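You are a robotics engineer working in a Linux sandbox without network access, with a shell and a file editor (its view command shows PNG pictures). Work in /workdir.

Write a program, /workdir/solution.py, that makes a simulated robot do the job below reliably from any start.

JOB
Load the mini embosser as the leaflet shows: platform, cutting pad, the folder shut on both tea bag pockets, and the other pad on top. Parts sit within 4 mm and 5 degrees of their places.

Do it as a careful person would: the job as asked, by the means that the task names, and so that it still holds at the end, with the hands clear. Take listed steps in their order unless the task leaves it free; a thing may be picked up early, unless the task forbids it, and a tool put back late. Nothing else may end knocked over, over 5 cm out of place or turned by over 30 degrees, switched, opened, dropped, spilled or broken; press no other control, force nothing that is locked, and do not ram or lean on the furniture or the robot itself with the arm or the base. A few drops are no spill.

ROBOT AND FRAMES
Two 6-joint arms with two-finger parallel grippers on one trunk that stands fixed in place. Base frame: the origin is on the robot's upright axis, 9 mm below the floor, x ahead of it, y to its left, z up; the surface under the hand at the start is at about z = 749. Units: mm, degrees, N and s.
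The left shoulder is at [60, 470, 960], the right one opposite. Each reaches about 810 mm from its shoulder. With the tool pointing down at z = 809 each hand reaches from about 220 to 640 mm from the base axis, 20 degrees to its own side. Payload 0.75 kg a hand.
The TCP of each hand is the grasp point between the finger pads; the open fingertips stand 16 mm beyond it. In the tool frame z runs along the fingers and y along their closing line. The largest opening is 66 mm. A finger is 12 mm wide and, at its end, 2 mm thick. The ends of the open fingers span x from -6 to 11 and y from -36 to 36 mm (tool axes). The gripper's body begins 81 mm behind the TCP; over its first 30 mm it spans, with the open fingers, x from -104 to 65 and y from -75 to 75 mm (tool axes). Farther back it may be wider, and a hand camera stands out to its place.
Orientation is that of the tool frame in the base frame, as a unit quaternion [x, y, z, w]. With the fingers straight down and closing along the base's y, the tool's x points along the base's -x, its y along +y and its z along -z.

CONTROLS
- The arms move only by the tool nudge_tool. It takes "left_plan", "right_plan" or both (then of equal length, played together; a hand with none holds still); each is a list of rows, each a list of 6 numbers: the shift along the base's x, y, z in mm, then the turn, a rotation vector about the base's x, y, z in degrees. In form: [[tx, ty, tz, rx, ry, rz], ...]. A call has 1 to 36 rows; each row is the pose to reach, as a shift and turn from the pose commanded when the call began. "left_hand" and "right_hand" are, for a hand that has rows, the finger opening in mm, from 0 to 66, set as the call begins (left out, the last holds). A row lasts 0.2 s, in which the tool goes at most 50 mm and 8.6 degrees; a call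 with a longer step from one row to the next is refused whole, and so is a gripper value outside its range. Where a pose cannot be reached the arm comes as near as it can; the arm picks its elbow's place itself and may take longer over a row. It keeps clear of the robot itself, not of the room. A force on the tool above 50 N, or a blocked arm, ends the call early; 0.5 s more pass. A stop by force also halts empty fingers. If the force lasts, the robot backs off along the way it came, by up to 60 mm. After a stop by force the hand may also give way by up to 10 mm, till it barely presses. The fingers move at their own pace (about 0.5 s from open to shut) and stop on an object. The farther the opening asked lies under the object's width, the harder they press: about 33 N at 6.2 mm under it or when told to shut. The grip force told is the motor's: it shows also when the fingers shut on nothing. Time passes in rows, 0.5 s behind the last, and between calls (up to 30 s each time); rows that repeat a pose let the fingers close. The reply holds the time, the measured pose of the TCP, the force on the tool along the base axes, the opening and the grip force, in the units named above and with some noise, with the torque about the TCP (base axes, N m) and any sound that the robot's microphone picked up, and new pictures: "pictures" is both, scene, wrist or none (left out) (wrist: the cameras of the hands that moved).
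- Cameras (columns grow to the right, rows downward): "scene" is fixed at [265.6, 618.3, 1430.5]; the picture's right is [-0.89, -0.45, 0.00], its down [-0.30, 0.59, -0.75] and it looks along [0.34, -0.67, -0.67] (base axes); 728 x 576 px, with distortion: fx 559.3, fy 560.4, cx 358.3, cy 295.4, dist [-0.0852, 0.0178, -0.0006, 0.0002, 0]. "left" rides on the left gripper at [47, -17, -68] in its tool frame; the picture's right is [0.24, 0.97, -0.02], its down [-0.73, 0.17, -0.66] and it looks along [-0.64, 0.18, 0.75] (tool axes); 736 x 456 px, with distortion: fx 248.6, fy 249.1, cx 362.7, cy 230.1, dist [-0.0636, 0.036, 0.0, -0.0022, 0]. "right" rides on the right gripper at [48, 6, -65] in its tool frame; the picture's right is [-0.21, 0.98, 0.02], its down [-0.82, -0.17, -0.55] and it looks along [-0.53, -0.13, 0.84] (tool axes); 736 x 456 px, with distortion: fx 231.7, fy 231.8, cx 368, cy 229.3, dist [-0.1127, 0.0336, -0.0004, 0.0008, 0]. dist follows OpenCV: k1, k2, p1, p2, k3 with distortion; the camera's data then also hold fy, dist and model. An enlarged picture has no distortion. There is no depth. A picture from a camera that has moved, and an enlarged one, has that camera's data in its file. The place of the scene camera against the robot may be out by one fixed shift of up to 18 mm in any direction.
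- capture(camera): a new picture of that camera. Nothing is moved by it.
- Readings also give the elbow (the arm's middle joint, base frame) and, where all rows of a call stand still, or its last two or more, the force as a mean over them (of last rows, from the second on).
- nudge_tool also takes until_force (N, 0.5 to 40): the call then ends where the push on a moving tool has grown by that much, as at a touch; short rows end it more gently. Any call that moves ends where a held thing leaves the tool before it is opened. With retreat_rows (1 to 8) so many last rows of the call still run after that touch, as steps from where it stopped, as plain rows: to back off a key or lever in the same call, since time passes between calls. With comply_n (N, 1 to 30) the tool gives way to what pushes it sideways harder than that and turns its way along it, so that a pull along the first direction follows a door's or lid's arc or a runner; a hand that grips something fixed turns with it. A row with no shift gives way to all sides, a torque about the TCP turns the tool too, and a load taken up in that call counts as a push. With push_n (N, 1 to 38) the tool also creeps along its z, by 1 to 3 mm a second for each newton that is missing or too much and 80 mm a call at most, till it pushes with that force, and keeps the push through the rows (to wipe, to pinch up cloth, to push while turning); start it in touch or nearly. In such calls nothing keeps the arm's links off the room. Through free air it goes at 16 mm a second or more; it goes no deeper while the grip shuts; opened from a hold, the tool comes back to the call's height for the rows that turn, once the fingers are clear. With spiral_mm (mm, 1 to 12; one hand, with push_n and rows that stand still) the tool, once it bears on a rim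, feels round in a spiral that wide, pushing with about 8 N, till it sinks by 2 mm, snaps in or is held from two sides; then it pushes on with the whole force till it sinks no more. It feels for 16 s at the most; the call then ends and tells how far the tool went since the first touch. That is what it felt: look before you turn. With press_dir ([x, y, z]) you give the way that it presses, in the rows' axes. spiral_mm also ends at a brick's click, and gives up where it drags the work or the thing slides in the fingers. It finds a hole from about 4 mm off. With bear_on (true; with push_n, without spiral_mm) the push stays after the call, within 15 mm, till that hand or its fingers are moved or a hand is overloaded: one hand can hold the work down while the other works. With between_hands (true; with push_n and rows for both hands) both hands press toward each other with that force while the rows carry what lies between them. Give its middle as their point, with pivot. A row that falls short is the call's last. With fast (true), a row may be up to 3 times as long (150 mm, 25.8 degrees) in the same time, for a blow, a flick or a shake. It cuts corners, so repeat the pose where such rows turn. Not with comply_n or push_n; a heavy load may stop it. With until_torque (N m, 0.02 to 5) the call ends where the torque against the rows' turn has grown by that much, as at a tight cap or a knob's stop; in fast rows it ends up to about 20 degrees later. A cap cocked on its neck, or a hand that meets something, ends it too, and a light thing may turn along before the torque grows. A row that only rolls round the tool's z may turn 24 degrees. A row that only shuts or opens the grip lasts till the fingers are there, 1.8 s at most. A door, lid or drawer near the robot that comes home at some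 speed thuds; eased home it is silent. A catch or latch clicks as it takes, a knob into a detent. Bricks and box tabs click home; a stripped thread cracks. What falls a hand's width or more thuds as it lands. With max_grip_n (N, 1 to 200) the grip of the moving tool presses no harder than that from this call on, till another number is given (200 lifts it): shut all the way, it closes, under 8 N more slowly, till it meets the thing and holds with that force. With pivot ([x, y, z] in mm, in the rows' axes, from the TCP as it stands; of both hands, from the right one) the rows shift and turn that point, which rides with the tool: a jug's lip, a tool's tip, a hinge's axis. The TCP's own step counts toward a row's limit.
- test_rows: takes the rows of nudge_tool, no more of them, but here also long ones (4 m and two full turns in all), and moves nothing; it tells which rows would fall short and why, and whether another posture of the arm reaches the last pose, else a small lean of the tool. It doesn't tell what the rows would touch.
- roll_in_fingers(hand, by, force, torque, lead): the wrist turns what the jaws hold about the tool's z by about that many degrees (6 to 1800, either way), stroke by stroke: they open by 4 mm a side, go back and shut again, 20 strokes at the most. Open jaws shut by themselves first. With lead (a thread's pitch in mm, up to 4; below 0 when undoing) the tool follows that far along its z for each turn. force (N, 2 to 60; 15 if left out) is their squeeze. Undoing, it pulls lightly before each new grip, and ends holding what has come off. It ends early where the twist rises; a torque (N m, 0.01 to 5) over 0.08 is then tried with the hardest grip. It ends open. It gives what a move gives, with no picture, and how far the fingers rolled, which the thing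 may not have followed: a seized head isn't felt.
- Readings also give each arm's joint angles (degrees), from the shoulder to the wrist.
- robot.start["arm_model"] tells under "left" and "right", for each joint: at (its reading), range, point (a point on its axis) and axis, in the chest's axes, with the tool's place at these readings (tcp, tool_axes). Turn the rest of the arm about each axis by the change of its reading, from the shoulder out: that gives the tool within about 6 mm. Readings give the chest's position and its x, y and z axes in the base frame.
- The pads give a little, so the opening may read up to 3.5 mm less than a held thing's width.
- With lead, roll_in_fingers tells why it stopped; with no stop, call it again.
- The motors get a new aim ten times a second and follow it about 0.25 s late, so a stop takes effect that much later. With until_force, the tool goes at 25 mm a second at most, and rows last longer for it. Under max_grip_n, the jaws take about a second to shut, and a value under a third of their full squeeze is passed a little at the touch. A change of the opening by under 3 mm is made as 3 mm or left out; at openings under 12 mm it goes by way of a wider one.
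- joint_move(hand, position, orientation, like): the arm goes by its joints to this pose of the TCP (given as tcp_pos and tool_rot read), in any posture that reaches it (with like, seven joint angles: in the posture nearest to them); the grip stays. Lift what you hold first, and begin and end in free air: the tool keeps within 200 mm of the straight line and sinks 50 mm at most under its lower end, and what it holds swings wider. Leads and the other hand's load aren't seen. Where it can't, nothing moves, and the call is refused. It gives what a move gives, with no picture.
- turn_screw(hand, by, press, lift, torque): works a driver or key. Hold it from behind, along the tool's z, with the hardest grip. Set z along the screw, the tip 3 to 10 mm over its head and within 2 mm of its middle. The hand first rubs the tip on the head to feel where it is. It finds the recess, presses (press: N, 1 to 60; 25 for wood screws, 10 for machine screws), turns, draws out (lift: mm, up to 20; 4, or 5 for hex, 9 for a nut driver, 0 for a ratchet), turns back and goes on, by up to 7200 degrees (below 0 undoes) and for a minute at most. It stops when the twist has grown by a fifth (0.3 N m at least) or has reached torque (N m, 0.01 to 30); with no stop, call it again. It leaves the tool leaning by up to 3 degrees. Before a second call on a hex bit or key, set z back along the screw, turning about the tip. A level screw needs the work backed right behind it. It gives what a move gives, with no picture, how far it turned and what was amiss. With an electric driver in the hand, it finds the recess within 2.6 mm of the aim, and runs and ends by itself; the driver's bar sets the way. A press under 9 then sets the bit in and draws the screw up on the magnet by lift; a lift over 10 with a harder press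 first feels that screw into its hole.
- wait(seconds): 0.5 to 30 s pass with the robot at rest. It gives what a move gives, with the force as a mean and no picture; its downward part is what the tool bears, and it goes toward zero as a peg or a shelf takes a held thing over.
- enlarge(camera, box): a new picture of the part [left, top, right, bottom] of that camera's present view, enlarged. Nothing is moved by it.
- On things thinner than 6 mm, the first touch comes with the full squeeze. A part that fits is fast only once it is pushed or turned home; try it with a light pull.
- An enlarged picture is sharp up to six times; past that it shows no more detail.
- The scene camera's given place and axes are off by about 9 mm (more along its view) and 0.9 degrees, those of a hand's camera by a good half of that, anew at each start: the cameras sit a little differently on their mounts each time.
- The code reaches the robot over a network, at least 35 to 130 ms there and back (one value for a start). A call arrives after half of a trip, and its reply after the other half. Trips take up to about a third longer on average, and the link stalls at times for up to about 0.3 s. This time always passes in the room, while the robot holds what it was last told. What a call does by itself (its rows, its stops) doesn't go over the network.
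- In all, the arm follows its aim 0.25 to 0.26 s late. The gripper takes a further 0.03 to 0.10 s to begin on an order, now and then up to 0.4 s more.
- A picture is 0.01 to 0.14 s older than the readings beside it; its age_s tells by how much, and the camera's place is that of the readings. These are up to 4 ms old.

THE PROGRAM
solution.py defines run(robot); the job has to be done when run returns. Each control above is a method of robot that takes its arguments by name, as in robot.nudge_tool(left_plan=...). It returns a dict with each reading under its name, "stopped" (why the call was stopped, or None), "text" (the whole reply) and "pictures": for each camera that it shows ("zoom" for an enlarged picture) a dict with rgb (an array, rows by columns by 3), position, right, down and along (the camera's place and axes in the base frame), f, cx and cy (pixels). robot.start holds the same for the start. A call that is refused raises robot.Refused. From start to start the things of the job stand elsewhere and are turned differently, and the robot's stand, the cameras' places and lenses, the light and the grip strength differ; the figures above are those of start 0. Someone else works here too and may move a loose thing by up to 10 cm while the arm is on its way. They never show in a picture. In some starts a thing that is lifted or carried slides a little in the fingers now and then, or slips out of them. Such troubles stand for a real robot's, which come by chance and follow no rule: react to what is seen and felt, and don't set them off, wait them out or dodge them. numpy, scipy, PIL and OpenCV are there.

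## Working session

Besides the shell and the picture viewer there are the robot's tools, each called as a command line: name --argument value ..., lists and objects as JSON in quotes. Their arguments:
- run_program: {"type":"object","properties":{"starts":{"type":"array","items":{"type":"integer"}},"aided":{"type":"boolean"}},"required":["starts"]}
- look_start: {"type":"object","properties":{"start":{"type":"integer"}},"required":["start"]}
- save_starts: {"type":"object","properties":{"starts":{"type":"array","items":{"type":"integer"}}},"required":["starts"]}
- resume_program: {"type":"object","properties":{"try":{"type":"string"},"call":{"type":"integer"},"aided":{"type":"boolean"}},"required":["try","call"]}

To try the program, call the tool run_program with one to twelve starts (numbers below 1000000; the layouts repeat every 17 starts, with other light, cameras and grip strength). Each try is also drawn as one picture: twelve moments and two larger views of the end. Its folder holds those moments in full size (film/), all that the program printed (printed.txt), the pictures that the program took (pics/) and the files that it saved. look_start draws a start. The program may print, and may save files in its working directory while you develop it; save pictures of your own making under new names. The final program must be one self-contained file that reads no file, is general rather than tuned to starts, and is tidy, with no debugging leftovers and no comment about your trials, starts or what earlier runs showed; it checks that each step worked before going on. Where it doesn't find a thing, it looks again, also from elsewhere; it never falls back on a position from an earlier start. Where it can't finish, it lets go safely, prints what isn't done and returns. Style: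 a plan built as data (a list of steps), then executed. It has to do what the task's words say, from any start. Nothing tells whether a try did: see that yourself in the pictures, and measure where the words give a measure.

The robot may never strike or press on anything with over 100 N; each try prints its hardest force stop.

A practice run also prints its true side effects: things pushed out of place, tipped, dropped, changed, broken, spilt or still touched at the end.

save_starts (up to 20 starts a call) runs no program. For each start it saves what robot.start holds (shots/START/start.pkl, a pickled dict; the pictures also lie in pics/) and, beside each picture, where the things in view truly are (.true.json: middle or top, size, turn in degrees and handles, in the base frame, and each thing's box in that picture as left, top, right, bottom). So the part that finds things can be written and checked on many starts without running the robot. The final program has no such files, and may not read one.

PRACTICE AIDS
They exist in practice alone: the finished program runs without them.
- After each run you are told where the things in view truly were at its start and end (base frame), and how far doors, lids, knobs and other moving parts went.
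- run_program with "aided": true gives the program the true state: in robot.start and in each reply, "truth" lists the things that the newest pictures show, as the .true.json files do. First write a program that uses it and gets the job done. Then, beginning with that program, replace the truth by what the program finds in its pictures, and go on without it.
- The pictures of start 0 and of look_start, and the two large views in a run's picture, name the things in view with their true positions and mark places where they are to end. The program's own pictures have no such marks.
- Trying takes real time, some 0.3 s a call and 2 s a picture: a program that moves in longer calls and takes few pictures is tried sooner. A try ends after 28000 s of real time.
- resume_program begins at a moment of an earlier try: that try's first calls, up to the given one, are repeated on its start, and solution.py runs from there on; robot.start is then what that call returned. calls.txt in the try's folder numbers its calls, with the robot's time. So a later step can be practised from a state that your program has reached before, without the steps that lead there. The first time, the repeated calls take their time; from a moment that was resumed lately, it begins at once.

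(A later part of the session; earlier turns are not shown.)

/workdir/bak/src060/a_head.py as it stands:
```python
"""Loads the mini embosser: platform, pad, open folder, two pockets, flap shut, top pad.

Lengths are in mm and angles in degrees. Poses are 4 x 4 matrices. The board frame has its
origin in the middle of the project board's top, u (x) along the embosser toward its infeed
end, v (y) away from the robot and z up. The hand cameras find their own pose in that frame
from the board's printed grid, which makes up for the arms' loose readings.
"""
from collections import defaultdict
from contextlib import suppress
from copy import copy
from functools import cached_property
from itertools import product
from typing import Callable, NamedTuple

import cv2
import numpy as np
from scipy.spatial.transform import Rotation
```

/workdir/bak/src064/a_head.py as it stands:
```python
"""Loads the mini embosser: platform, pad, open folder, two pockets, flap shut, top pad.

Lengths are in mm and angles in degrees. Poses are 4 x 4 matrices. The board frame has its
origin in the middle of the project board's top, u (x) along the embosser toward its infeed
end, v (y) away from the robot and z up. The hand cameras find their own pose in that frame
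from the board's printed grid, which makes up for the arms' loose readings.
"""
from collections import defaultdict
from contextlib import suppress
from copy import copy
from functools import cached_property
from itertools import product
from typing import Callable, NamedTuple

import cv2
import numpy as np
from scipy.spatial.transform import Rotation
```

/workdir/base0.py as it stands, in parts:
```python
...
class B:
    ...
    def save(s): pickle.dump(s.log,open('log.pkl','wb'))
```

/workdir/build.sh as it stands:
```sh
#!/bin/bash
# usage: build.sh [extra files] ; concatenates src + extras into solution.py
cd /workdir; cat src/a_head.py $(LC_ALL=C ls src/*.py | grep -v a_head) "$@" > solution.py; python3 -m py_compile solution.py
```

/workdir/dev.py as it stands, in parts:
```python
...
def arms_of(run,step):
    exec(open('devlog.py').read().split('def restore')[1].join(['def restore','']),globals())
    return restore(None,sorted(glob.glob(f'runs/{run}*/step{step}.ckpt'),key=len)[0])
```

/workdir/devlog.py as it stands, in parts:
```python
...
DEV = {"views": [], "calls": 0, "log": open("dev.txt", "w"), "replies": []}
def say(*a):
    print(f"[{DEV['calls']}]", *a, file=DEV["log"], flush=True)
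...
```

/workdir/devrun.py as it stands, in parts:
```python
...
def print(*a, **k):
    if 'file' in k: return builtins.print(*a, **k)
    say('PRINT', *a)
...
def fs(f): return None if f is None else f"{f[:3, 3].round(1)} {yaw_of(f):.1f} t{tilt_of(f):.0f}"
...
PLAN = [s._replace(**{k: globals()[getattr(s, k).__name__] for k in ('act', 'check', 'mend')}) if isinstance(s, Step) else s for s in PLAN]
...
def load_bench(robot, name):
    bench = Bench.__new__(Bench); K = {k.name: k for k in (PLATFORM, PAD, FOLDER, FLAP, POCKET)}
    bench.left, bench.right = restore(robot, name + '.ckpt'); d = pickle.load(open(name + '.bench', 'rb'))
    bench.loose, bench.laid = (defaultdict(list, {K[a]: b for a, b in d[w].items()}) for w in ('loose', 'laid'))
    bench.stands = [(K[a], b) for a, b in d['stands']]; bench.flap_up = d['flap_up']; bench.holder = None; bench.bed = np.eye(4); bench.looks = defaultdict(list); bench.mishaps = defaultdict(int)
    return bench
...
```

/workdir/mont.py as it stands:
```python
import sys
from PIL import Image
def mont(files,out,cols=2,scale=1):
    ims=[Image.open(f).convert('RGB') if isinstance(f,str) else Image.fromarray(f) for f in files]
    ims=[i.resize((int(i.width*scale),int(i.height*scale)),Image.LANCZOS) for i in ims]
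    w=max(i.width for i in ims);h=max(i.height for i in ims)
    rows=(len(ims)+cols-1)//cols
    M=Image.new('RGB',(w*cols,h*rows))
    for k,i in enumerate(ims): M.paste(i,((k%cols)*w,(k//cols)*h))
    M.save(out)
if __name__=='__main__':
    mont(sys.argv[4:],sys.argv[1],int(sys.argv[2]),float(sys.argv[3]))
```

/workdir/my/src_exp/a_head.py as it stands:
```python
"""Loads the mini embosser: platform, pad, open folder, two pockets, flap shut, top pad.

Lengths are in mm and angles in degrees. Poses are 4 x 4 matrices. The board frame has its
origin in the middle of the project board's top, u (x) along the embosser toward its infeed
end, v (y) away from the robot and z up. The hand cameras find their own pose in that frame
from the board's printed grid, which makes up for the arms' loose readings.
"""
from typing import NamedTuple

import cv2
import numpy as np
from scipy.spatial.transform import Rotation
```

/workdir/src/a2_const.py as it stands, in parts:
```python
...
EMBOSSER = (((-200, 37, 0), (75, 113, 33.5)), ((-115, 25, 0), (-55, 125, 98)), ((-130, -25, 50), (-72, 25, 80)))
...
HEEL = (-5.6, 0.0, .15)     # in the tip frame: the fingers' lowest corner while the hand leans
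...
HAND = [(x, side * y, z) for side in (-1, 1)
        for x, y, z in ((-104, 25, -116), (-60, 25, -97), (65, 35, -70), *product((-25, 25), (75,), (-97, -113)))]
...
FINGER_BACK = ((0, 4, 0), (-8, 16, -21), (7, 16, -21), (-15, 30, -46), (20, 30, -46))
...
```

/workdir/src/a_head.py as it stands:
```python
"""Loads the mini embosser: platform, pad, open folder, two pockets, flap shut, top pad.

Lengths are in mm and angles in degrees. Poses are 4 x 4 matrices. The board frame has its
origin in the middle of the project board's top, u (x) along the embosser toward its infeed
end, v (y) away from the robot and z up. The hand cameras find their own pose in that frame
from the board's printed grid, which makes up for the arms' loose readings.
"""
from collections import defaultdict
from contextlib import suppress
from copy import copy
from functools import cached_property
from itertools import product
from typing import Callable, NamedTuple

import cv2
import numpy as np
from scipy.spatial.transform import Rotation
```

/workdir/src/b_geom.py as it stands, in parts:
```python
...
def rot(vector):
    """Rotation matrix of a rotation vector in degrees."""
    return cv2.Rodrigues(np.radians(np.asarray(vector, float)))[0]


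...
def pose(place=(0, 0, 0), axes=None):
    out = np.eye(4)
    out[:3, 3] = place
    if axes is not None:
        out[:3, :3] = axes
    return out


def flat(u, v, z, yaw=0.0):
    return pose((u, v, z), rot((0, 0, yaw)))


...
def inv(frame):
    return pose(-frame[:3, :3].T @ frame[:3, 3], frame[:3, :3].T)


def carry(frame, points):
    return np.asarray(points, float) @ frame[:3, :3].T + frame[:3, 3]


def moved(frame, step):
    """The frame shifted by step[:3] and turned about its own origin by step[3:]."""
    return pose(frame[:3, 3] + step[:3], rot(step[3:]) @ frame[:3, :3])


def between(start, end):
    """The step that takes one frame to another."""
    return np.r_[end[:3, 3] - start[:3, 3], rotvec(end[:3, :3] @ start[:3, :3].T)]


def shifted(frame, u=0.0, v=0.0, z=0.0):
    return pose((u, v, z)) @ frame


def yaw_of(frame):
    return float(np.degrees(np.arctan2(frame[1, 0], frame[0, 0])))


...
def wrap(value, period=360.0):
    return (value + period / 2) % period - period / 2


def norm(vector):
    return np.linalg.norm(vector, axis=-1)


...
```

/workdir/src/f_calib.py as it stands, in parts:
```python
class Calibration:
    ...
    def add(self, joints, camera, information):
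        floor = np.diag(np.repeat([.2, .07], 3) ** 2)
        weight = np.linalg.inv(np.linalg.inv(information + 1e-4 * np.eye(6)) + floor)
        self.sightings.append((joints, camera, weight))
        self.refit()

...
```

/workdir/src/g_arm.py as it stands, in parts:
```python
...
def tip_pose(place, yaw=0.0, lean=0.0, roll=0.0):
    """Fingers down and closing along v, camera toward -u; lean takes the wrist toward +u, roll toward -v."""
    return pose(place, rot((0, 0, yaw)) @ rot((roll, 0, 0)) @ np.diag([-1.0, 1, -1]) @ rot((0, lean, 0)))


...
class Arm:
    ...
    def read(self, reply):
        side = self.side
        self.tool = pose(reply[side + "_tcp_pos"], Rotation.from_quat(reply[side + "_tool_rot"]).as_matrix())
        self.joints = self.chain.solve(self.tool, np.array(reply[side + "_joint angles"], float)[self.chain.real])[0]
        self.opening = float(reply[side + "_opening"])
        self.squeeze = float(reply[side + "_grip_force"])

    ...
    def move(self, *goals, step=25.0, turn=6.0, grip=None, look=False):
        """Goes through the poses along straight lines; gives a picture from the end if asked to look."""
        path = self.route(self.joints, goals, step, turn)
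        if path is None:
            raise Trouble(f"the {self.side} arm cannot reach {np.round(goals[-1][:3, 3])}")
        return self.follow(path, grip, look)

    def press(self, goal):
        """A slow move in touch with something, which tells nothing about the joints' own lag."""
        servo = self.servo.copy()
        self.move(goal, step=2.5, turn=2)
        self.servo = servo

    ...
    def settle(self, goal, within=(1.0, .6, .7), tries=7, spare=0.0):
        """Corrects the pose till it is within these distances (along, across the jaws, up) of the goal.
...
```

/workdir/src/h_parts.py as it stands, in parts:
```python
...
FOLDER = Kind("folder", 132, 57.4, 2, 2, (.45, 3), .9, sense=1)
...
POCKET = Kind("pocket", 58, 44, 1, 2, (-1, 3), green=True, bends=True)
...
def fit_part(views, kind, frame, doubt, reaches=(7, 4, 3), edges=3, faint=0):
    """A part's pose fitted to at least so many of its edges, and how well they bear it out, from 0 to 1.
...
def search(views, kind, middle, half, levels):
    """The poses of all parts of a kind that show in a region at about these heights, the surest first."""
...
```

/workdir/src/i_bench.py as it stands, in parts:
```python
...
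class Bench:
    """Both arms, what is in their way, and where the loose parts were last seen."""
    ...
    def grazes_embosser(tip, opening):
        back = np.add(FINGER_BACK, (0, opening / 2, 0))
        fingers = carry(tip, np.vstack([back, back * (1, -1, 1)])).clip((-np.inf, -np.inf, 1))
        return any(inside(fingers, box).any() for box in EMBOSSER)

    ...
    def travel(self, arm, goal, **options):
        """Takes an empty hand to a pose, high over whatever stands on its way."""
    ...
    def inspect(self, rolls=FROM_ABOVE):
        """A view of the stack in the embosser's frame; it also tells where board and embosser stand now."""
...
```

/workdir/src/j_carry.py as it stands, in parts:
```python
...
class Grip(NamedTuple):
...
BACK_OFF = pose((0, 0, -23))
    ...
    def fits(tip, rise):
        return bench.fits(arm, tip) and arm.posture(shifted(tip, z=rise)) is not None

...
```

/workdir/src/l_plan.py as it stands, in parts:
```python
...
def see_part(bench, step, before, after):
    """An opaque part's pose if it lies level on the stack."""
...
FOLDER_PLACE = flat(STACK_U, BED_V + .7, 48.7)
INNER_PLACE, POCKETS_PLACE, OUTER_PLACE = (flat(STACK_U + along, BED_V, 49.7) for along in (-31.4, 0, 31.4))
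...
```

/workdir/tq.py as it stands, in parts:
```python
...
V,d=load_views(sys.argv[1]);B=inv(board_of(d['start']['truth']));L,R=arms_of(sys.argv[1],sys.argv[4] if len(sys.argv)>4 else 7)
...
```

```bash
cd /workdir && cat src/g_arm.py
```

```text
# ---------------------------------------------------------------- moving an arm

class Trouble(Exception):
    """A step did not go as planned."""


class Missing(Trouble):
    """A part is nowhere on the board."""


def first_of(ways):
    for way in ways:
        return way
    raise Trouble("it is out of the arm's reach")


def cut_short(reply):
    """Why a move ended early, if it did."""
    return reply["stopped"] or ("out of reach" if "out of reach" in reply["text"] else None)


def tip_pose(place, yaw=0.0, lean=0.0, roll=0.0):
    """Fingers down and closing along v, camera toward -u; lean takes the wrist toward +u, roll toward -v."""
    return pose(place, rot((0, 0, yaw)) @ rot((roll, 0, 0)) @ np.diag([-1.0, 1, -1]) @ rot((0, lean, 0)))


def line_of(start, end, step, turn):
    """Poses from one to the other, the first left out."""
    way = between(start, end)
    count = int(max(1, np.ceil(norm(way[:3]) / step), np.ceil(norm(way[3:]) / turn)))
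    return [moved(start, way * (i + 1) / count) for i in range(count)]


class Arm:
    """One arm, steered by the true pose of its fingertips in the board frame."""

    def __init__(self, robot, side):
        self.robot, self.side = robot, side
        self.chain = Chain(robot.start, side)
        self.read(robot.start)
        view = View(robot.start["pictures"][side])
        self.focal = view.focal[0]
        self.sight = unit(view.rays(np.mgrid[:view.rows:2, :view.cols:2][::-1].reshape(2, -1).T + .5)).astype(np.float32)
        self.sight = self.sight.reshape((view.rows + 1) // 2, -1, 3)
        self.model = Calibration(self.chain, flat(*WORKSPACE, -90), inv(self.tool @ pose(TIP)) @ view.told)
        self.command = self.joints + self.chain.sag(self.joints)
        self.heading = np.zeros(6)
        self.berth = 3.0        # that the hand gives the robot's stand
        # For each joint: its steady lag, its dead band and its passing jitter, with their covariance.
        self.servo = np.c_[np.zeros(6), DEAD_BAND, np.zeros(6)]
        self.servo_doubt = np.array([np.diag([.4, .03 + .12 * band, jitter]) ** 2
                                     for band, jitter in zip(DEAD_BAND, JOINT_JITTER)])

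    def read(self, reply):
        side = self.side
        self.tool = pose(reply[side + "_tcp_pos"], Rotation.from_quat(reply[side + "_tool_rot"]).as_matrix())
        self.joints = self.chain.solve(self.tool, np.array(reply[side + "_joint angles"], float)[self.chain.real])[0]
        self.opening = float(reply[side + "_opening"])
        self.squeeze = float(reply[side + "_grip_force"])

    @property
    def tip(self):
        return self.model.tip(self.joints)

    def posture(self, goal):
        """The joints for a pose, with elbow up and wrist unflipped; None if it is out of easy reach."""
        tool = inv(self.model.base) @ goal
        shoulder = self.chain.points[1]
        hand = norm(self.chain.tool[:3, 3] - self.chain.points[4]) + TIP[2]
        reach = tool[:3, 3] - tool[:3, 2] * hand - shoulder
        if norm(reach) > 602:
            return None
        swing = np.degrees(np.arctan2(reach[1], reach[0]))
        seed = np.array([swing * self.chain.axes[0, 2], 35, 80, 0, 66, 0])
        first = self.model.tip(seed)
        first_axes = rot(np.degrees(np.cross(first[:3, 2], goal[:3, 2]))) @ first[:3, :3]
        spin = self.chain.links(seed)[2][5] @ self.chain.forward(seed)[:3, 2]
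        seed[5] = spin * yaw_of(first_axes.T @ goal[:3, :3])
        joints, miss = seed, 0.0
        for via in line_of(self.model.tip(seed), goal, 100, 20):
            joints, miss = self.model.joints_for(via, joints)
        joints[5] = wrap(joints[5])
        return joints if miss < .1 and self.easy(joints, 1.5) else None

    def room(self, margin):
        """The joints' least and greatest angles, with neither elbow nor wrist stretched straight."""
        low, high = (self.chain.limits + (margin, -margin)).T
        low[[2, 4]] = 20 + 5 * margin, 6 + 5 * margin
        return low, high

    def easy(self, joints, margin):
        return bool(inside(joints, self.room(margin)))

    def route(self, joints, goals, step=25.0, turn=6.0, margin=0.0):
        """The joints along straight lines through the poses, or None if the arm cannot follow them."""
        path, here = [], self.model.tip(joints)
        for goal in goals:
            for via in line_of(here, goal, step, turn):
                last, (joints, miss) = joints, self.model.joints_for(via, joints)
                if miss > 1 or not self.easy(joints, margin) or np.abs(joints - last).max() > 40:
                    return None
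                path.append(joints)
            here = goal
        return path

    def can_pass(self, first, *others):
        joints = self.posture(first)
        return joints is not None and self.route(joints, others, margin=1.2) is not None

    def move(self, *goals, step=25.0, turn=6.0, grip=None, look=False):
        """Goes through the poses along straight lines; gives a picture from the end if asked to look."""
        path = self.route(self.joints, goals, step, turn)
        if path is None:
            raise Trouble(f"the {self.side} arm cannot reach {np.round(goals[-1][:3, 3])}")
        return self.follow(path, grip, look)

    def press(self, goal):
        """A slow move in touch with something, which tells nothing about the joints' own lag."""
        servo = self.servo.copy()
        self.move(goal, step=2.5, turn=2)
        self.servo = servo

    def draw_back(self, *way):
        """Shifts the hand out of a tight spot; where it cannot go straight, it turns a little."""
        goal, path = shifted(self.tip, *way), [self.joints]
        for via in line_of(self.tip, goal, 15, 6):
            path.append(np.clip(self.model.joints_to(via[:3, 3], path[-1]), *self.room(.3)))
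        self.follow(self.route(self.joints, [goal], 15) or path[1:], None, False)

    def swing(self, goal, floor=0.0, grip=None, look=False):
        """Goes to a pose by the joints, so that the wrist unwinds; the tips keep above `floor` on the way."""
        end = self.posture(goal)
        if end is None:
            raise Trouble(f"the {self.side} arm cannot reach {np.round(goal[:3, 3])}")
        start, origin = self.joints, self.tip[:3, 3]
        count = int(max(2, np.abs(end - start).max() / 6, norm(goal[:3, 3] - origin) / 25)) + 1
        path = []
        for share in np.linspace(0, 1, count + 1)[1:]:
            joints = start + (end - start) * share
            place = origin + (goal[:3, 3] - origin) * share
            place[2] = max(place[2], min(floor, goal[2, 3] + 40 * count * (1 - share)))
            straight = self.model.joints_to(place, joints)
            path.append(straight if self.easy(straight, 0) else joints)
        return self.follow(path, grip, look)

    def follow(self, path, grip, look):
        """Plays joint angles, leading each joint by its dead band."""
        if np.abs(path[-1] - ([self.joints] + path)[-2]).max() > 1:
            before = ([self.joints] + path)[-2]
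            path = path[:-1] + [before + (path[-1] - before) * share for share in (.55, .85, 1)]
        commands, heading, last = [], self.heading, self.joints
        for count, joints in enumerate(path):
            turned = np.where(np.abs(joints - last) > .04, np.sign(joints - last), heading)
            lead = self.servo[:, 0] + self.servo[:, 1] * turned + self.servo[:, 2] * .75 * .9 ** count
            if np.abs(turned - heading)[1] > .5:
                commands.append(last + self.chain.sag(last) + lead - .15 * self.servo[:, 1] * turned)
            commands.append(joints + self.chain.sag(joints) + lead)
            heading, last = turned, np.where(np.abs(joints - last) > .04, joints, last)
        start = self.joints
        reply = self.send(commands, grip, look)
        self.learn(heading, start, len(path))
        return self.picture(reply) if look else None

    def send(self, commands, grip, look):
        side, reply, options = self.side, None, {}
        poses, here = [], self.chain.forward(self.command)
        for command in commands:
            poses += line_of(here, self.chain.forward(command), 45, 7)
            here = poses[-1]
        poses.append(here)
        if grip is not None:
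            options[side + "_hand"] = float(np.clip(grip, 0, WIDE_OPEN))
        origin = self.chain.forward(self.command)
        while poses:
            rows = []
            while poses and len(rows) < 36 and (not rows or norm(np.array(rows[-1][3:])) < 100):
                here = poses.pop(0)
                rows.append(between(origin, here).tolist())
            if look and not poses:
                options["pictures"] = "wrist"
            reply = self.call(rows, **options)
            origin = here
            if cut_short(reply):
                raise Trouble(f"the {side} arm did not get there: {cut_short(reply)}")
        self.command = commands[-1]
        return reply

    def learn(self, heading, start, rows):
        """Updates each joint's lag and dead band from where it came to rest."""
        lag = self.command - self.joints - self.chain.sag(self.joints)
        travel = self.joints - start
        fade = .75 * .9 ** (rows - 1)
        for j in range(6):
            decay = np.diag([1, 1, fade])
            state = decay @ self.servo[j]
            drift = min(.03 + .012 * np.abs(travel).max(), .3)
            doubt = decay @ self.servo_doubt[j] @ decay + np.diag(
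                [drift ** 2, (.25 * drift * DEAD_BAND[j]) ** 2, JOINT_JITTER[j] ** 2 * (1 - fade ** 2)])
            slack = (lag[j] - state[0] - state[2]) / state[1]
            self.heading[j] = heading[j] if abs(travel[j]) > .05 or rows > 3 else np.clip(slack, -1, 1)
            if abs(self.heading[j]) == 1:
                row = np.array([1, self.heading[j], 1])
                gain = doubt @ row / (row @ doubt @ row + .04 ** 2)
                state = state + gain * (lag[j] - row @ state)
                doubt = doubt - np.outer(gain, row @ doubt)
            state[1] = np.clip(state[1], .5 * DEAD_BAND[j], 1.6 * DEAD_BAND[j])
            self.servo[j], self.servo_doubt[j] = state, doubt

    def settle(self, goal, within=(1.0, .6, .7), tries=7, spare=0.0):
        """Corrects the pose till it is within these distances (along, across the jaws, up) of the goal.

        It may stay higher by `spare`, so that it does not bear on what it touches.
        """
        across = unit(goal[:3, 1] * (1, 1, 0))
        axes = np.array([np.cross(across, (0, 0, 1)), across, (0, 0, 1)])
        for attempt in range(tries + 1):
            aim = shifted(goal, z=np.clip(self.tip[2, 3] - goal[2, 3], 0, spare))
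            miss = between(self.tip, aim)
            off = max((np.abs(axes @ miss[:3]) / within).max(), abs(miss[5]) / within[1], norm(miss[3:]) / (2 * within[1]))
            if off < 1 + .08 * attempt or attempt == tries:
                return
            self.move(aim, step=8)

    def jaws(self, opening):
        """Sets the fingers and waits for them."""
        self.call([[0.0] * 6] * 2, **{self.side + "_hand": float(opening)})

    def call(self, rows, **options):
        """One call of nudge_tool. If it is cut short, the robot takes the pose that it has got to as its command."""
        try:
            reply = self.robot.nudge_tool(**{self.side + "_plan": rows}, **options)
        except self.robot.Refused as refusal:
            raise Trouble(f"a move of the {self.side} arm was refused: {refusal}") from refusal
        self.read(reply)
        if cut_short(reply):
            self.berth += 3 * (not reply["stopped"])
            self.command = self.joints + self.chain.sag(self.joints) + self.servo[:, 0]
            self.servo_doubt[:, 0, 0] += 1
            self.heading = np.zeros(6)
        return reply

    def look(self):
        return self.picture(self.robot.capture(camera=self.side))

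    def picture(self, reply):
        """The hand camera's view with its pose in the board frame; each one also betters the calibration."""
        view = View(reply["pictures"][self.side])
        view.opening = self.opening
        view.clear = ~cv2.resize(self.finger_mask().astype(np.uint8), (view.cols, view.rows),
                                 interpolation=cv2.INTER_NEAREST).astype(bool)
        found = find_camera(view, self.model.camera(self.joints)[0], self.model.doubt(self.joints))
        if found is not None:
            self.model.add(self.joints, *found)
        view.located, view.joints = found is not None, self.joints
        view.frame, view.tip = self.model.camera(self.joints)[0], self.tip
        return view

    def finger_mask(self):
        to_camera = inv(self.model.mount)
        margin = .012 if self.model.finger_sightings else .05
        mask = np.zeros(self.sight.shape[:2], bool)
        for side in (-1, 1):
            within = []
            for start, end, outward in FINGER_OUTLINE:
                start, end, out = carry(to_camera, (np.array([start, end, np.add(start, outward)])
                                                    + (0, self.opening / 2, 0)) * (1, side, 1))
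                normal = unit(np.cross(start, end))
                within.append(self.sight @ (normal * np.sign(normal @ out)).astype(np.float32) < margin)
            mask |= within[0] & within[1] & (within[2] | within[3])
        return mask
```

```bash
cd /workdir && grep -n "pocket\| hand" runs/064_start80/dev.txt | tail -22 | cut -c1-200; python3 t_land.py 058 059 060 061 062 063 064
```

```text
2:[36]  hand [-0.5  0.   0. ] droop 0 [167.8  96.4  54.3] 165.9 t1 TRUE[168.  96.  48.] 166.0 t1 
3:[41]  hand [0.5 0.  0. ] droop 0 [254.3  80.7  21. ] -0.1 t0 TRUE[255.  80.  15.] 0.0 t0 
5:[58]  hand [0. 0. 0.] droop 0 [256.1  80.2  35.8] -0.2 t1 TRUE[256.  79.  30.] 0.0 t1 
6:[59]  hand [0. 0. 0.] droop 0 [181.1  75.4  57.8] 0.2 t0 TRUE[181.  74.  52.] 0.0 t0 
7:[62]  hand [0. 0. 0.] droop 0 [14.7 74.5 50.9] 0.1 t0 TRUE[15. 74. 45.] 0.0 t0 
11:[83]  hand [0. 0. 0.] droop 0 [221.1   2.7  42. ] -0.5 t0 TRUE[220.   2.  38.] -1.0 t0 
12:[84]  hand [0. 0. 0.] droop 0 [ 41.  -29.6  68.2] -0.1 t0 TRUE[ 40. -30.  63.] 0.0 t0 
13:[88]  hand [0. 0. 0.] droop 0 [15.3 74.6 62.7] 0.4 t0 TRUE[15. 75. 58.] 0.0 t0 
26:[145] took pocket [ -74.9 -109.9    9.2] 4.8 t0 TRUE[ -78. -110.   15.] 5.0 t2  open 42.1 0.6 held [-3.03  0.   -2.32]
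27:[146]  hand [3.5 0.  0. ] droop 0 [ -78.3 -109.    30.8] 5.3 t1 TRUE[ -79. -110.   35.] 5.0 t2 
28:[147]  hand [0. 0. 0.] droop 0 [ 10.2 -37.2  74.7] -0.9 t0 TRUE[ 10. -37.  79.] -1.0 t1 
29:[150]  hand [0. 0. 0.] droop 0 [-15.7  70.   75.5] -0.9 t30 TRUE[-16.  68.  80.] -1.0 t32 
30:[156] CHECK pocket [-15.4  74.3  49.7] -0.4 t0 TRUE[-16.  75.  50.] -1.0 t0  TRUE[ 16. 107.  78.]  t 93.4 
32:[169] took pocket [  26.  -112.     8.6] 7.2 t0 TRUE[  27. -113.   13.] 7.0 t0  open 43.0 2.0 held [ 0.5   0.   -3.41]
33:[170]  hand [-0.5  0.   0. ] droop 0 [  26.9 -111.2   31.1] 7.1 t0 TRUE[  26. -112.   35.] 7.0 t0 
34:[171]  hand [0. 0. 0.] droop 0 [ 72.1 -37.7  75.7] -0.5 t0 TRUE[ 72. -38.  80.] -1.0 t7 
35:[174]  hand [0. 0. 0.] droop 0 [47.3 68.3 75.2] -0.8 t30 TRUE[47. 67. 79.] 0.0 t38 
36:[179] CHECK pocket [49.  76.2 49.6] -4.1 t0 TRUE[49. 76. 50.] -4.0 t0  TRUE[ 16. 107.  78.]  t 93.4 
42:[203]  hand [0. 0. 0.] droop 0 [220.4 -99.2  44.1] 1.2 t0 TRUE[ 219. -100.   39.] 1.0 t1 
43:[204]  hand [0. 0. 0.] droop 0 [ 41.4 -28.8  81.5] -0.1 t0 TRUE[ 40. -29.  76.] 0.0 t0 
44:[207]  hand [0. 0. 0.] droop 0 [15.7 75.8 74.6] -0.1 t0 TRUE[15. 76. 70.] 0.0 t1 
3 42 [ 0.19  0.2  -0.13  0.36 -2.67  3.82 30.17  1.67] [1.14 1.51 2.39 0.83 0.74 1.02 2.43 5.  ]
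4 42 [ 0.24 -0.26 -0.55  0.2  -2.72  3.48 29.38  2.6 ] [0.9  1.62 1.67 0.88 0.77 0.98 3.43 5.83]
[[ 1.    0.   -0.43  0.39 -0.11  0.16 -0.07  0.12]
 [ 0.    1.    0.15 -0.    0.13 -0.13  0.21  0.02]
 [-0.43  0.15  1.   -0.23  0.19 -0.4   0.02  0.05]]
[[59.   55.    3.   -1.    0.6   5.4  -1.4  -2.8   2.9  30.   18.  ]
 [59.   55.    4.    0.2   2.4  -4.2  -1.2  -3.4   3.7  31.    0.  ]
 [59.   61.    4.    2.15 -2.1  -4.4   0.7  -5.    7.3  19.    0.  ]
 [59.   62.    4.   -0.45 -3.   -2.2   0.7  -3.5   4.1  29.    0.  ]
 [60.   66.    3.   -2.8  -0.6   3.1   0.6  -3.3   4.   30.    0.  ]
 [60.   67.    4.    0.1  -2.65  0.4  -0.8  -3.3   4.   25.    0.  ]
 [60.   68.    3.   -0.3  -2.9  -1.2   0.4  -1.8   3.3  31.    0.  ]
 [60.   68.    4.    0.7  -2.7  -0.3   0.6  -3.6   4.   27.    0.  ]
 [60.   69.    4.    1.55 -1.9  -4.6   1.4  -3.3   5.3  24.   17.  ]
 [60.   74.    3.    1.65 -2.45  0.9   0.1  -2.5   3.5  29.    0.  ]
 [60.   78.    3.    1.25 -0.2  -5.4   0.2  -4.5   6.8  30.    0.  ]
 [64.   76.    3.    0.2   0.05 -3.8  -0.1  -1.8   3.3  30.    0.  ]
 [64.   80.    4.    2.1   1.15 -3.7  -0.3  -1.3   3.8  38.    0.  ]
 [64.   81.    4.    0.3  -5.15 -2.5   1.9  -2.6   3.4  30.    0.  ]
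 [64.   83.    3.   -0.8  -2.4   3.15 -0.1  -3.    3.5  28.    0.  ]
 [64.   95.    3.    1.2  -0.7  -4.3   0.1  -3.4   7.4  29.    0.  ]]
```

```bash
cd /workdir && cat tq.py; cat > t_l2.py <<'E'
from dev import *
import re
R=[]
for pat in sys.argv[1:]:
  for p in sorted(glob.glob(f'runs/{pat}*/dev.txt')):
    run=p[5:-8]
    if not glob.glob(f'runs/{run}/step5.ckpt'): continue
    d=pickle.load(open(f'runs/{run}/views.pkl','rb'));V={m['call']:m for m in d['views']};rep={c:r for c,n,r in d['replies']}
    L,A=arms_of(run,5)
    step=0;F=None;fresh=False
    for l in open(p):
        m=re.search(r'checkpoint step(\d)',l)
        if m: step=int(m[1])
        if 'took pocket' in l: fresh=True
        if 'PRINT' in l: fresh=False
        m=re.search(r'\[(\d+)\].*droop 0 \[(.*?)\] (\S+) t(\d+) TRUE\[(.*?)\] (\S+) t(\d+)',l)
        if m: hm=m
        m=re.search(r'\[(\d+)\] CHECK pocket \[(.*?)\] (\S+)',l)
        if m and fresh:
            fresh=False;c=int(hm[1]);v=V[c]
            bel=pose(np.array(hm[2].split(),float),rot((0,0,float(hm[3])))@rot((float(hm[4]),0,0)))
            tru=np.array(hm[5].split(),float)
            A.read(rep[c]);t0=A.tip
            k=c
            while rep[k+1]['right_opening']<45.5 and k<int(m[1]): k+=1
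            A.read(rep[k]);t1=v['tip']@inv(t0)@A.tip;op=A.opening;sq=A.squeeze
            A.read(rep[k+1]);t2=v['tip']@inv(t0)@A.tip;op2=A.opening
            rel=t1@inv(v['tip'])@bel
            heel=carry(inv(bel)@v['tip'],HEEL)
            near=carry(t1,np.add(HEEL,(0,-op2/2,0)));near2=carry(t2,np.add(HEEL,(0,-op2/2,0)))
            land=np.r_[np.array(m[2].split(),float)[:2],float(m[3])]
            lean=np.degrees(np.arcsin(-t1[0,2]))
            R.append((int(run[:3]),int(run.split('start')[1]),step,land[0]-rel[0,3],land[1]-near[1],land[2]-yaw_of(rel),heel[0],heel[2],lean,float(hm[4]),op,op2,near[2]-48.7,near2[1]-near[1],near2[2]-near[2],tru[0]-bel[0,3],tru[2]-bel[2,3],float(hm[6])-float(hm[3]),float(hm[7])-float(hm[4]),yaw_of(rel)))
R=np.array(R);np.save('my/land.npy',R)
E
python3 t_l2.py 055 056 057 058 059 060 061 062 063 064 && python3 - <<'E'
import numpy as np
np.set_printoptions(precision=2,suppress=True,linewidth=200)
R=np.load('/workdir/my/land.npy');N='du dv dyaw heelx heelz lean roll op op2 h dnv dnz tu tz tyaw ttilt relyaw'.split()
ok=(abs(R[:,5])<8)&(abs(R[:,3])<6);X=R[ok][:,3:];print(len(R),len(X))
C=np.corrcoef(X.T)
for i,n in enumerate(N): print(n.ljust(7),'%.2f %.2f'%(X[:,i].mean(),X[:,i].std()),C[i,:3])
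E
```

```text
from dev import *
# tq.py RUN from to : jaws, heels and all stacked parts per call
V,d=load_views(sys.argv[1]);B=inv(board_of(d['start']['truth']));L,R=arms_of(sys.argv[1],sys.argv[4] if len(sys.argv)>4 else 7)
last=None
for c,n,r in d['replies']:
    if int(sys.argv[2])<=c<=int(sys.argv[3]) and 'right_opening' in r:
        R.read(r);hs=[carry(R.tip,np.add(HEEL,(0,s*R.opening/2,0))) for s in (-1,1)]
        ts=sorted([(carry(B,t['centre'])[2],'%s(%.0f %.0f %.0f)'%(t['name'].split()[-1][:3],*(carry(B,t['centre'])[:2]-(15,75)),wrap(t['yaw']-yaw_of(inv(B)),180))) for t in r['truth'] if t['name'] in KINDS and carry(B,t['centre'])[2]>30])
        s=' '.join(t[1] for t in ts).replace('-0 ','0 ').replace('-0)','0)')
        print(c,r['right_opening'],r['right_grip_force'],*[(h-(15,75,0)).round(1) for h in hs],s if s!=last else '');last=sTraceback (most recent call last):
  File "/workdir/t_l2.py", line 23, in <module>
    A.read(rep[c]);t0=A.tip
    ~~~~~~^^^^^^^^
  File "src/g_arm.py", line 57, in read
    self.tool = pose(reply[side + "_tcp_pos"], Rotation.from_quat(reply[side + "_tool_rot"]).as_matrix())
                     ~~~~~^^^^^^^^^^^^^^^^^^^
KeyError: 'right_tcp_pos'
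```

```bash
cd /workdir && sed -i "s/A.read(rep\[c\]);t0=A.tip/A.read(rep[c-1]);t0=A.tip/" t_l2.py && cat > t_l3.py <<'E'
import numpy as np
np.set_printoptions(precision=2,suppress=True,linewidth=200)
R=np.load('/workdir/my/land.npy');N='du dv dyaw heelx heelz lean roll op op2 h dnv dnz tu tz tyaw ttilt relyaw'.split()
ok=(abs(R[:,5])<8)&(abs(R[:,3])<6);X=R[ok][:,3:];print(len(R),len(X))
C=np.corrcoef(X.T)
for i,n in enumerate(N): print(n.ljust(7),'%.2f %.2f'%(X[:,i].mean(),X[:,i].std()),C[i,:3])
E
python3 t_l2.py 055 056 057 058 059 060 061 062 063 064 && python3 t_l3.py
```

```text
96 96
du      0.41 1.07 [ 1.   -0.07 -0.48]
dv      23.10 1.11 [-0.07  1.    0.02]
dyaw    0.39 2.06 [-0.48  0.02  1.  ]
heelx   3.84 1.33 [ 0.17 -0.04 -0.01]
heelz   -6.06 1.19 [ 0.07  0.21 -0.2 ]
lean    36.32 3.64 [ 0.45 -0.07 -0.21]
roll    30.01 0.10 [ 0.07 -0.14  0.08]
op      42.06 0.16 [ 0.18 -0.02 -0.13]
op2     47.08 0.14 [-0.12 -0.08 -0.07]
h       3.20 1.09 [ 0.19  0.34 -0.15]
dnv     -0.09 0.69 [-0.11  0.63 -0.05]
dnz     -0.10 0.59 [-0.4   0.35 -0.04]
tu      0.25 0.85 [ 0.52  0.09 -0.24]
tz      3.67 1.00 [ 0.23  0.02 -0.31]
tyaw    0.20 0.79 [-0.1   0.15  0.39]
ttilt   -0.24 2.93 [ 0.14  0.12 -0.06]
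relyaw  -0.66 0.64 [-0.24 -0.18  0.02]
```

```bash
cd /workdir && grep "checkpoint step5" runs/064_start{76,81,95,80}/dev.txt && cat > my/w.py <<'E'

def wig(bench, lying, place, opening, amp, cycles, yaw, lean, press):
    arm = bench.right
    hold = tip_pose((0, 0, 0), yaw - yaw_of(place), lean) @ inv(pose(HEEL))
    say('fits', bench.fits(arm, lying @ hold), bench.grazes_embosser(lying @ hold, opening))
    bench.travel(arm, shifted(lying @ hold @ BACK_OFF, z=5), grip=opening)
    arm.move(shifted(lying @ hold, z=5), step=8)
    arm.settle(shifted(lying @ hold, z=5), (3, .8, 1.2), tries=3)
    above = arm.tip
    for deeper in (0, 1.5, 3):
        arm.press(shifted(lying @ hold, z=-press - deeper))
        if carry(arm.tip, HEEL)[2] < lying[2, 3] + .6:
            break
    stack('touch', bench)
    way = between(lying, place)
    n = 2 * cycles
    stops = [shifted(moved(lying, way * (i + 1) / (n + 1)) @ flat(0, 0, 0, amp * (-1) ** i * (i < n)) @ hold, z=-press - deeper) for i in range(n + 1)]
    servo = arm.servo.copy()
    arm.move(*stops, step=2.5, turn=2.5, look=True)
    arm.servo = servo
    stack('moved', bench)
    say('  hand', fs(arm.tip @ inv(hold)), DEV['last']['right_force'])
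    arm.move(shifted(arm.tip, z=6), shifted(arm.tip @ BACK_OFF, z=5), step=6)

def stack(tag, bench):
    b = [t for t in DEV['start']['truth'] if 'board' in t['name']]
    if b: DEV['B'] = inv(flat(*b[0]['centre'], b[0]['yaw']))
    B = DEV['B']
    ts = sorted([(carry(B, t['centre'])[2] + .001 * carry(B, t['centre'])[0], '%s(%.0f %.0f %.0f)' % (t['name'].split()[-1][:3], *(carry(B, t['centre'])[:2] - (15, 75)), wrap(t['yaw'] - yaw_of(inv(B)), 180))) for t in DEV['last']['truth'] if t['name'].split()[-1] in ('platform', 'pad', 'folder', 'pocket') and carry(B, t['centre'])[2] > 30])
    say(tag, *[t[1] for t in ts])

TRIALS = [(1, (0, 0, 5), 28, 0, 0, -55, 35, 3), (1, (0, 2.5, -5), 28, 5, 1, -55, 35, 3), (1, (2.5, 0, 0), 28, 5, 2, -55, 35, 3),
          (0, (0, 0, 5), 28, 0, 0, -55, 35, 3), (0, (0, -3, 0), 28, 5, 2, -55, 35, 3), (0, (0, 3, 0), 28, 0, 0, -55, 35, 3)]
def resumed(robot):
    bench = load_bench(robot, RESUME)
    def see(i):
        st = PLAN[5 + i]
        return see_part(type('B', (), dict(laid=defaultdict(list))), st._replace(place=st.place), None, v) if False else fit_part([v], POCKET, bench.laid[POCKET][i], (4, 4, .2, 0, 0, 4, 0), (9, 5, 3), faint=1)[0]
    v = bench.inspect()
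    for i, d, *opt in TRIALS:
        lying = see(i); stack('before', bench)
        wig(bench, bench.bed @ lying, bench.bed @ lying @ flat(d[0], d[1], 0, d[2]), *opt)
        v = bench.inspect(); stack('after', bench)
        say('TRIAL', i, d, opt, 'got', between(lying, see(i))[[0, 1, 5]].round(1))
RESUME = '/workdir/runs/064_start76/step5'
E
./build.sh devlog.py devrun.py my/w.py
```

```text
runs/064_start76/dev.txt:[217] checkpoint step5
runs/064_start81/dev.txt:[190] checkpoint step5
runs/064_start95/dev.txt:[225] checkpoint step5
runs/064_start80/dev.txt:[179] checkpoint step5
```

resume_program --try "064_start76" --call 217 --aided true

```text
start 76: the program ran to its end; ended at 479 s after 1 calls; force stops 0; side effects: none; picture: runs/065_start76/film.png
truly, at the start (base frame, mm): mini platform middle [656.0, -372.0, 762.0], turned -68.0 degrees; mini cutting pad middle [506.0, -302.0, 767.0], turned -89.0 degrees; mini embossing folder middle [368.0, 149.0, 769.0], turned -102.0 degrees; small tea bag pocket middle [383.0, -11.0, 766.0], turned -83.0 degrees; small tea bag pocket middle [387.0, -126.0, 766.0], turned -91.0 degrees; mini cutting pad middle [403.0, -306.0, 767.0], turned -87.0 degrees; mini folder flap middle [424.0, 137.0, 769.0], turned to 180.0 degrees (shut 0.0, open 180.0); mini crank middle [546.0, 11.0, 822.0], turned to -0.0 degrees (shut 0.0, open 360.0); grey project board middle [495.0, -82.0, 756.0], turned -88.0 degrees; mini embosser middle [568.0, -18.0, 805.0], turned -88.0 degrees; mini roller middle [567.0, 5.0, 775.0], turned to -0.0 degrees (shut 0.0, open 360.0)
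truly, at the end (base frame, mm): mini platform middle [572.0, -95.0, 792.0], turned -88.0 degrees; mini cutting pad middle [571.0, -96.0, 801.0], turned -88.0 degrees; mini embossing folder middle [568.0, -96.0, 803.0], turned -87.0 degrees; small tea bag pocket middle [571.0, -127.0, 805.0], turned -88.0 degrees; small tea bag pocket middle [567.0, -64.0, 805.0], turned -91.0 degrees; mini cutting pad middle [403.0, -306.0, 767.0], turned -87.0 degrees; mini folder flap middle [598.0, -94.0, 833.0], turned to 88.1 degrees (shut 0.0, open 180.0); mini embosser middle [568.0, -18.0, 805.0], turned -88.0 degrees; mini crank middle [546.0, 11.0, 822.0], turned to -0.3 degrees (shut 0.0, open 360.0); grey project board middle [495.0, -83.0, 756.0], turned -88.0 degrees; mini roller middle [567.0, 5.0, 775.0], turned to -0.3 degrees (shut 0.0, open 360.0); leaflet middle [809.0, -63.0, 876.0], turned -84.0 degrees
truly, parts that move: mini folder flap turns from 0 (shut) to 180 (open) degrees: 180 at the start, 87.4 to 180 on the way, 88.1 at the end; mini crank turns from 0 (shut) to 360 (open) degrees: -0 at the start, -0.3 to -0 on the way, -0.3 at the end; mini roller turns from 0 (shut) to 360 (open) degrees: -0 at the start, -0.3 to -0 on the way, -0.3 at the end
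```

```bash
cd /workdir && cat runs/065_start76/dev.txt | tail -8
```

```text
  File "solution.py", line 1359, in travel
    return arm.swing(goal, floor, **options)
           ~~~~~~~~~^^^^^^^^^^^^^^^^^^^^^^^^
  File "solution.py", line 800, in swing
    raise Trouble(f"the {self.side} arm cannot reach {np.round(goal[:3, 3])}")
<run_path>.Trouble: the right arm cannot reach [51. 67. 77.]

[1] cpu 0.5933571409999999
```

```bash
cd /workdir && cat > t_w.py <<'E'
from dev import *
runs={}
for r in sorted(glob.glob('runs/059_*')+glob.glob('runs/060_*')+glob.glob('runs/064_*')):
    if glob.glob(r+'/step5.ckpt'): runs[int(r.split('start')[1])%17]=r[5:]
B={}
for k,r in sorted(runs.items()):
    b=Bench.__new__(Bench);b.left,b.right=arms_of(r,5);b.laid={FOLDER:[FOLDER_PLACE]};b.flap_up=True;B[k]=b
print(list(B))
def clear(tip,op):
    fb=np.array(FINGER_BACK,float);pts=np.vstack([np.linspace(fb[i],fb[j],8) for i,j in((0,1),(0,2),(1,3),(2,4))]+[[(20,30,-70),(-15,30,-70)]])+(0,op/2,0)
    p=carry(tip,np.vstack([pts,pts*(1,-1,1),HAND]))
    def dist(box): return norm(p-p.clip(*map(np.array,box))).min()
    return '%4.0f%3.0f'%(dist(((15-66,101.5,0),(15+66,106,108))),dist(EMBOSSER[1]))
for yaw in (-75,-60,-45,-30,-15):
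  for lean in (20,30,42,52):
    out=''
    for P in (INNER_PLACE,OUTER_PLACE):
        tip=P@tip_pose((0,0,0),yaw,lean)@inv(pose(HEEL))
        out+=' | '+' '.join(clear(tip,o) for o in (12,26,36))+' no:'+str([k for k,b in B.items() if not b.fits(b.right,tip)]).replace(' ','')
    print(yaw,lean,out)
E
python3 t_w.py
```

```text
[0, 1, 2, 3, 4, 5, 6, 7, 8, 9, 10, 11, 12, 13, 14, 15, 16]
-75 20  |    9  4    7  0    6  0 no:[0,10,13,15] |    9 59    9 58   10 53 no:[10]
-75 30  |   18  6   16  0   15  0 no:[10] |   18 62   17 60   16 55 no:[]
-75 42  |   20  8   18  2   17  0 no:[] |   20 61   18 61   17 58 no:[]
-75 52  |   21  9   19  2   18  0 no:[] |   21 62   19 62   18 60 no:[]
-60 20  |    1  5    0  0    0  0 no:[0,2,3,10] |    1 65    0 60    0 56 no:[2,3,4,6,7,8,10,12]
-60 30  |    9  9    6  3    3  0 no:[2,10] |    9 70    7 65    6 60 no:[2,3,4,8,12]
-60 42  |   18 14   14  8   12  4 no:[1,3,6,11,16] |   18 76   14 70   12 66 no:[1,2,3,4,5,6,7,8,9,11,12,13,14,16]
-60 52  |   19 18   15 12   13  7 no:[0,2,3,4,7,8,12,13] |   19 81   15 74   13 70 no:[0,2,3,4,7,8,10,12,13,15]
-45 20  |    0  8    0  4    0  1 no:[0,1,5,9,10,11,13,14,15,16] |    0 63    0 63    0 62 no:[5,10,13]
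-45 30  |    2 14    0 10    0  7 no:[0,9,10,13,15,16] |    2 75    0 72    0 68 no:[5]
-45 42  |    9 22    4 17    1 13 no:[1,3,5,6,7,9,11,13,14,16] |    9 84    6 79    3 76 no:[1,5,6,7,9,11,13,14,16]
-45 52  |   16 28   11 23    7 19 no:[0,1,2,3,4,5,7,8,9,11,12,13,14,15,16] |   16 91   12 86    8 82 no:[0,5,7,13,15]
-30 20  |    0 14    0 11    0  8 no:[0,10,15] |    0 63    0 63    0 63 no:[10]
-30 30  |    0 22    0 18    0 16 no:[10] |    0 78    0 78    0 78 no:[]
-30 42  |    1 30    0 27    0 24 no:[5] |    1 93    0 89    0 87 no:[]
-30 52  |    6 31    0 27    0 25 no:[] |    6 94    1 90    0 88 no:[]
-15 20  |    0 22    0 20    0 19 no:[0,2,10,12,13,15] |    0 66    0 66    0 66 no:[10]
-15 30  |    0 30    0 29    0 27 no:[10] |    0 82    0 82    0 82 no:[10]
-15 42  |    0 32    0 30    0 29 no:[10] |    0 95    0 93    0 92 no:[]
-15 52  |    0 33    0 31    0 30 no:[] |    0 96    0 94    0 92 no:[]
```

```bash
cd /workdir && sed -i 's/-55, 35, 3)/-75, 42, 3)/g; s/hold = tip_pose((0, 0, 0), yaw/hold = tip_pose((3, 0, 0), yaw/' my/w.py && ./build.sh devlog.py devrun.py my/w.py
```

```text
(no output)
```

resume_program --try "064_start76" --call 217 --aided true

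```text
start 76: the program ran to its end; ended at 748 s after 68 calls; force stops 0; side effects: none; picture: runs/066_start76/film.png
truly, at the start (base frame, mm): mini platform middle [656.0, -372.0, 762.0], turned -68.0 degrees; mini cutting pad middle [506.0, -302.0, 767.0], turned -89.0 degrees; mini embossing folder middle [368.0, 149.0, 769.0], turned -102.0 degrees; small tea bag pocket middle [383.0, -11.0, 766.0], turned -83.0 degrees; small tea bag pocket middle [387.0, -126.0, 766.0], turned -91.0 degrees; mini cutting pad middle [403.0, -306.0, 767.0], turned -87.0 degrees; mini folder flap middle [424.0, 137.0, 769.0], turned to 180.0 degrees (shut 0.0, open 180.0); mini crank middle [546.0, 11.0, 822.0], turned to -0.0 degrees (shut 0.0, open 360.0); grey project board middle [495.0, -82.0, 756.0], turned -88.0 degrees; mini embosser middle [568.0, -18.0, 805.0], turned -88.0 degrees; mini roller middle [567.0, 5.0, 775.0], turned to -0.0 degrees (shut 0.0, open 360.0)
truly, at the end (base frame, mm): mini platform middle [572.0, -95.0, 792.0], turned -88.0 degrees; mini cutting pad middle [571.0, -96.0, 801.0], turned -88.0 degrees; mini embossing folder middle [566.0, -97.0, 803.0], turned -86.0 degrees; small tea bag pocket middle [568.0, -129.0, 805.0], turned -86.0 degrees; small tea bag pocket middle [563.0, -66.0, 805.0], turned -90.0 degrees; mini cutting pad middle [403.0, -306.0, 767.0], turned -87.0 degrees; mini folder flap middle [595.0, -95.0, 833.0], turned to 88.1 degrees (shut 0.0, open 180.0); mini embosser middle [568.0, -18.0, 805.0], turned -88.0 degrees; mini crank middle [546.0, 11.0, 822.0], turned to -0.4 degrees (shut 0.0, open 360.0); grey project board middle [495.0, -83.0, 756.0], turned -88.0 degrees; mini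 roller middle [567.0, 5.0, 775.0], turned to -0.4 degrees (shut 0.0, open 360.0); leaflet middle [809.0, -63.0, 876.0], turned -84.0 degrees
truly, parts that move: mini folder flap turns from 0 (shut) to 180 (open) degrees: 180 at the start, 88.1 to 180 on the way, 88.1 at the end; mini crank turns from 0 (shut) to 360 (open) degrees: -0 at the start, -0.4 to -0 on the way, -0.4 at the end; mini roller turns from 0 (shut) to 360 (open) degrees: -0 at the start, -0.4 to -0 on the way, -0.4 at the end
```

```bash
cd /workdir && cat runs/066_start76/dev.txt | grep -v before | sed 's/pla([^)]*) //' | tail -40
```

```text
[1] fits True False
[7] touch pad(1 1 0) fol(1 -2 1) poc(-31 -2 -3) poc(32 -1 0)
[8] moved pad(1 1 0) fol(1 -1 2) poc(-31 -2 -2) poc(32 0 1)
[8]   hand [46.8 75.6 49.2] 5.3 t0 [9.6, 8.5, -5.4]
[13] after pad(1 1 0) fol(1 -1 2) poc(-31 -2 -2) poc(32 0 1)
[13] TRIAL 1 (0, 0, 5) [28, 0, 0, -75, 42, 3] got [0.2 0.6 0.9]
[13] fits True False
[18] touch pad(1 1 0) fol(-0 -0 2) poc(-31 -1 -2) poc(31 1 1)
[19] moved pad(1 1 0) fol(1 -1 1) poc(-31 -1 -3) poc(32 0 1)
[19]   hand [45.4 79.4 49.2] -3.7 t0 [9.5, 8.7, -3.7]
[24] after pad(1 1 0) fol(1 -1 1) poc(-30 -2 -3) poc(32 0 1)
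[24] TRIAL 1 (0, 2.5, -5) [28, 5, 1, -75, 42, 3] got [ 0.6 -0.  -0.4]
[24] fits True False
[29] touch pad(1 1 0) fol(-0 -0 1) poc(-31 -1 -2) poc(31 1 1)
[30] moved pad(1 1 0) fol(2 -3 1) poc(-29 -2 -3) poc(33 -2 1)
[30]   hand [49.5 75.2 49.3] 0.7 t0 [10.4, 8.8, -4.1]
[35] after pad(1 1 0) fol(2 -3 1) poc(-29 -2 -3) poc(33 -2 1)
[35] TRIAL 1 (2.5, 0, 0) [28, 5, 2, -75, 42, 3] got [ 1.  -1.7 -0.2]
[35] fits True False
[40] touch pad(1 1 0) fol(2 -2 1) poc(-30 -2 -3) poc(33 -2 1)
[41] moved pad(1 1 0) fol(1 -1 1) poc(-30 -2 -3) poc(33 -1 1)
[41]   hand [-15.1  73.6  49.1] 1.6 t0 [12.1, 11.0, -4.3]
[46] after pad(1 1 0) fol(1 -2 1) poc(-30 -2 -3) poc(33 -2 1)
[46] TRIAL 0 (0, 0, 5) [28, 0, 0, -75, 42, 3] got [-0.5  0.1  0.6]
[46] fits True False
[51] touch pad(1 1 0) fol(1 -1 1) poc(-30 -2 -3) poc(33 -1 1)
[52] moved pad(1 1 0) fol(2 -8 2) poc(-29 -9 -2) poc(33 -6 2)
[52]   hand [-15.1  69.7  49.3] -2.7 t0 [9.9, 10.9, -3.5]
[57] after pad(1 1 0) fol(2 -8 2) poc(-29 -9 -2) poc(33 -6 2)
[57] TRIAL 0 (0, -3, 0) [28, 5, 2, -75, 42, 3] got [ 1.3 -6.3  1.3]
[57] fits True False
[62] touch pad(1 1 0) fol(1 -8 2) poc(-30 -9 -2) poc(33 -6 2)
[63] moved pad(1 1 0) fol(1 -5 2) poc(-30 -6 -2) poc(34 -4 2)
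[63]   hand [-15.6  69.4  49.2] -1.1 t0 [-9.4, -6.7, 3.4]
[68] after pad(1 1 0) fol(1 -5 2) poc(-30 -6 -2) poc(34 -4 2)
[68] TRIAL 0 (0, 3, 0) [28, 0, 0, -75, 42, 3] got [-0.1  3.  -0.3]
[68] cpu 5.795599759
```

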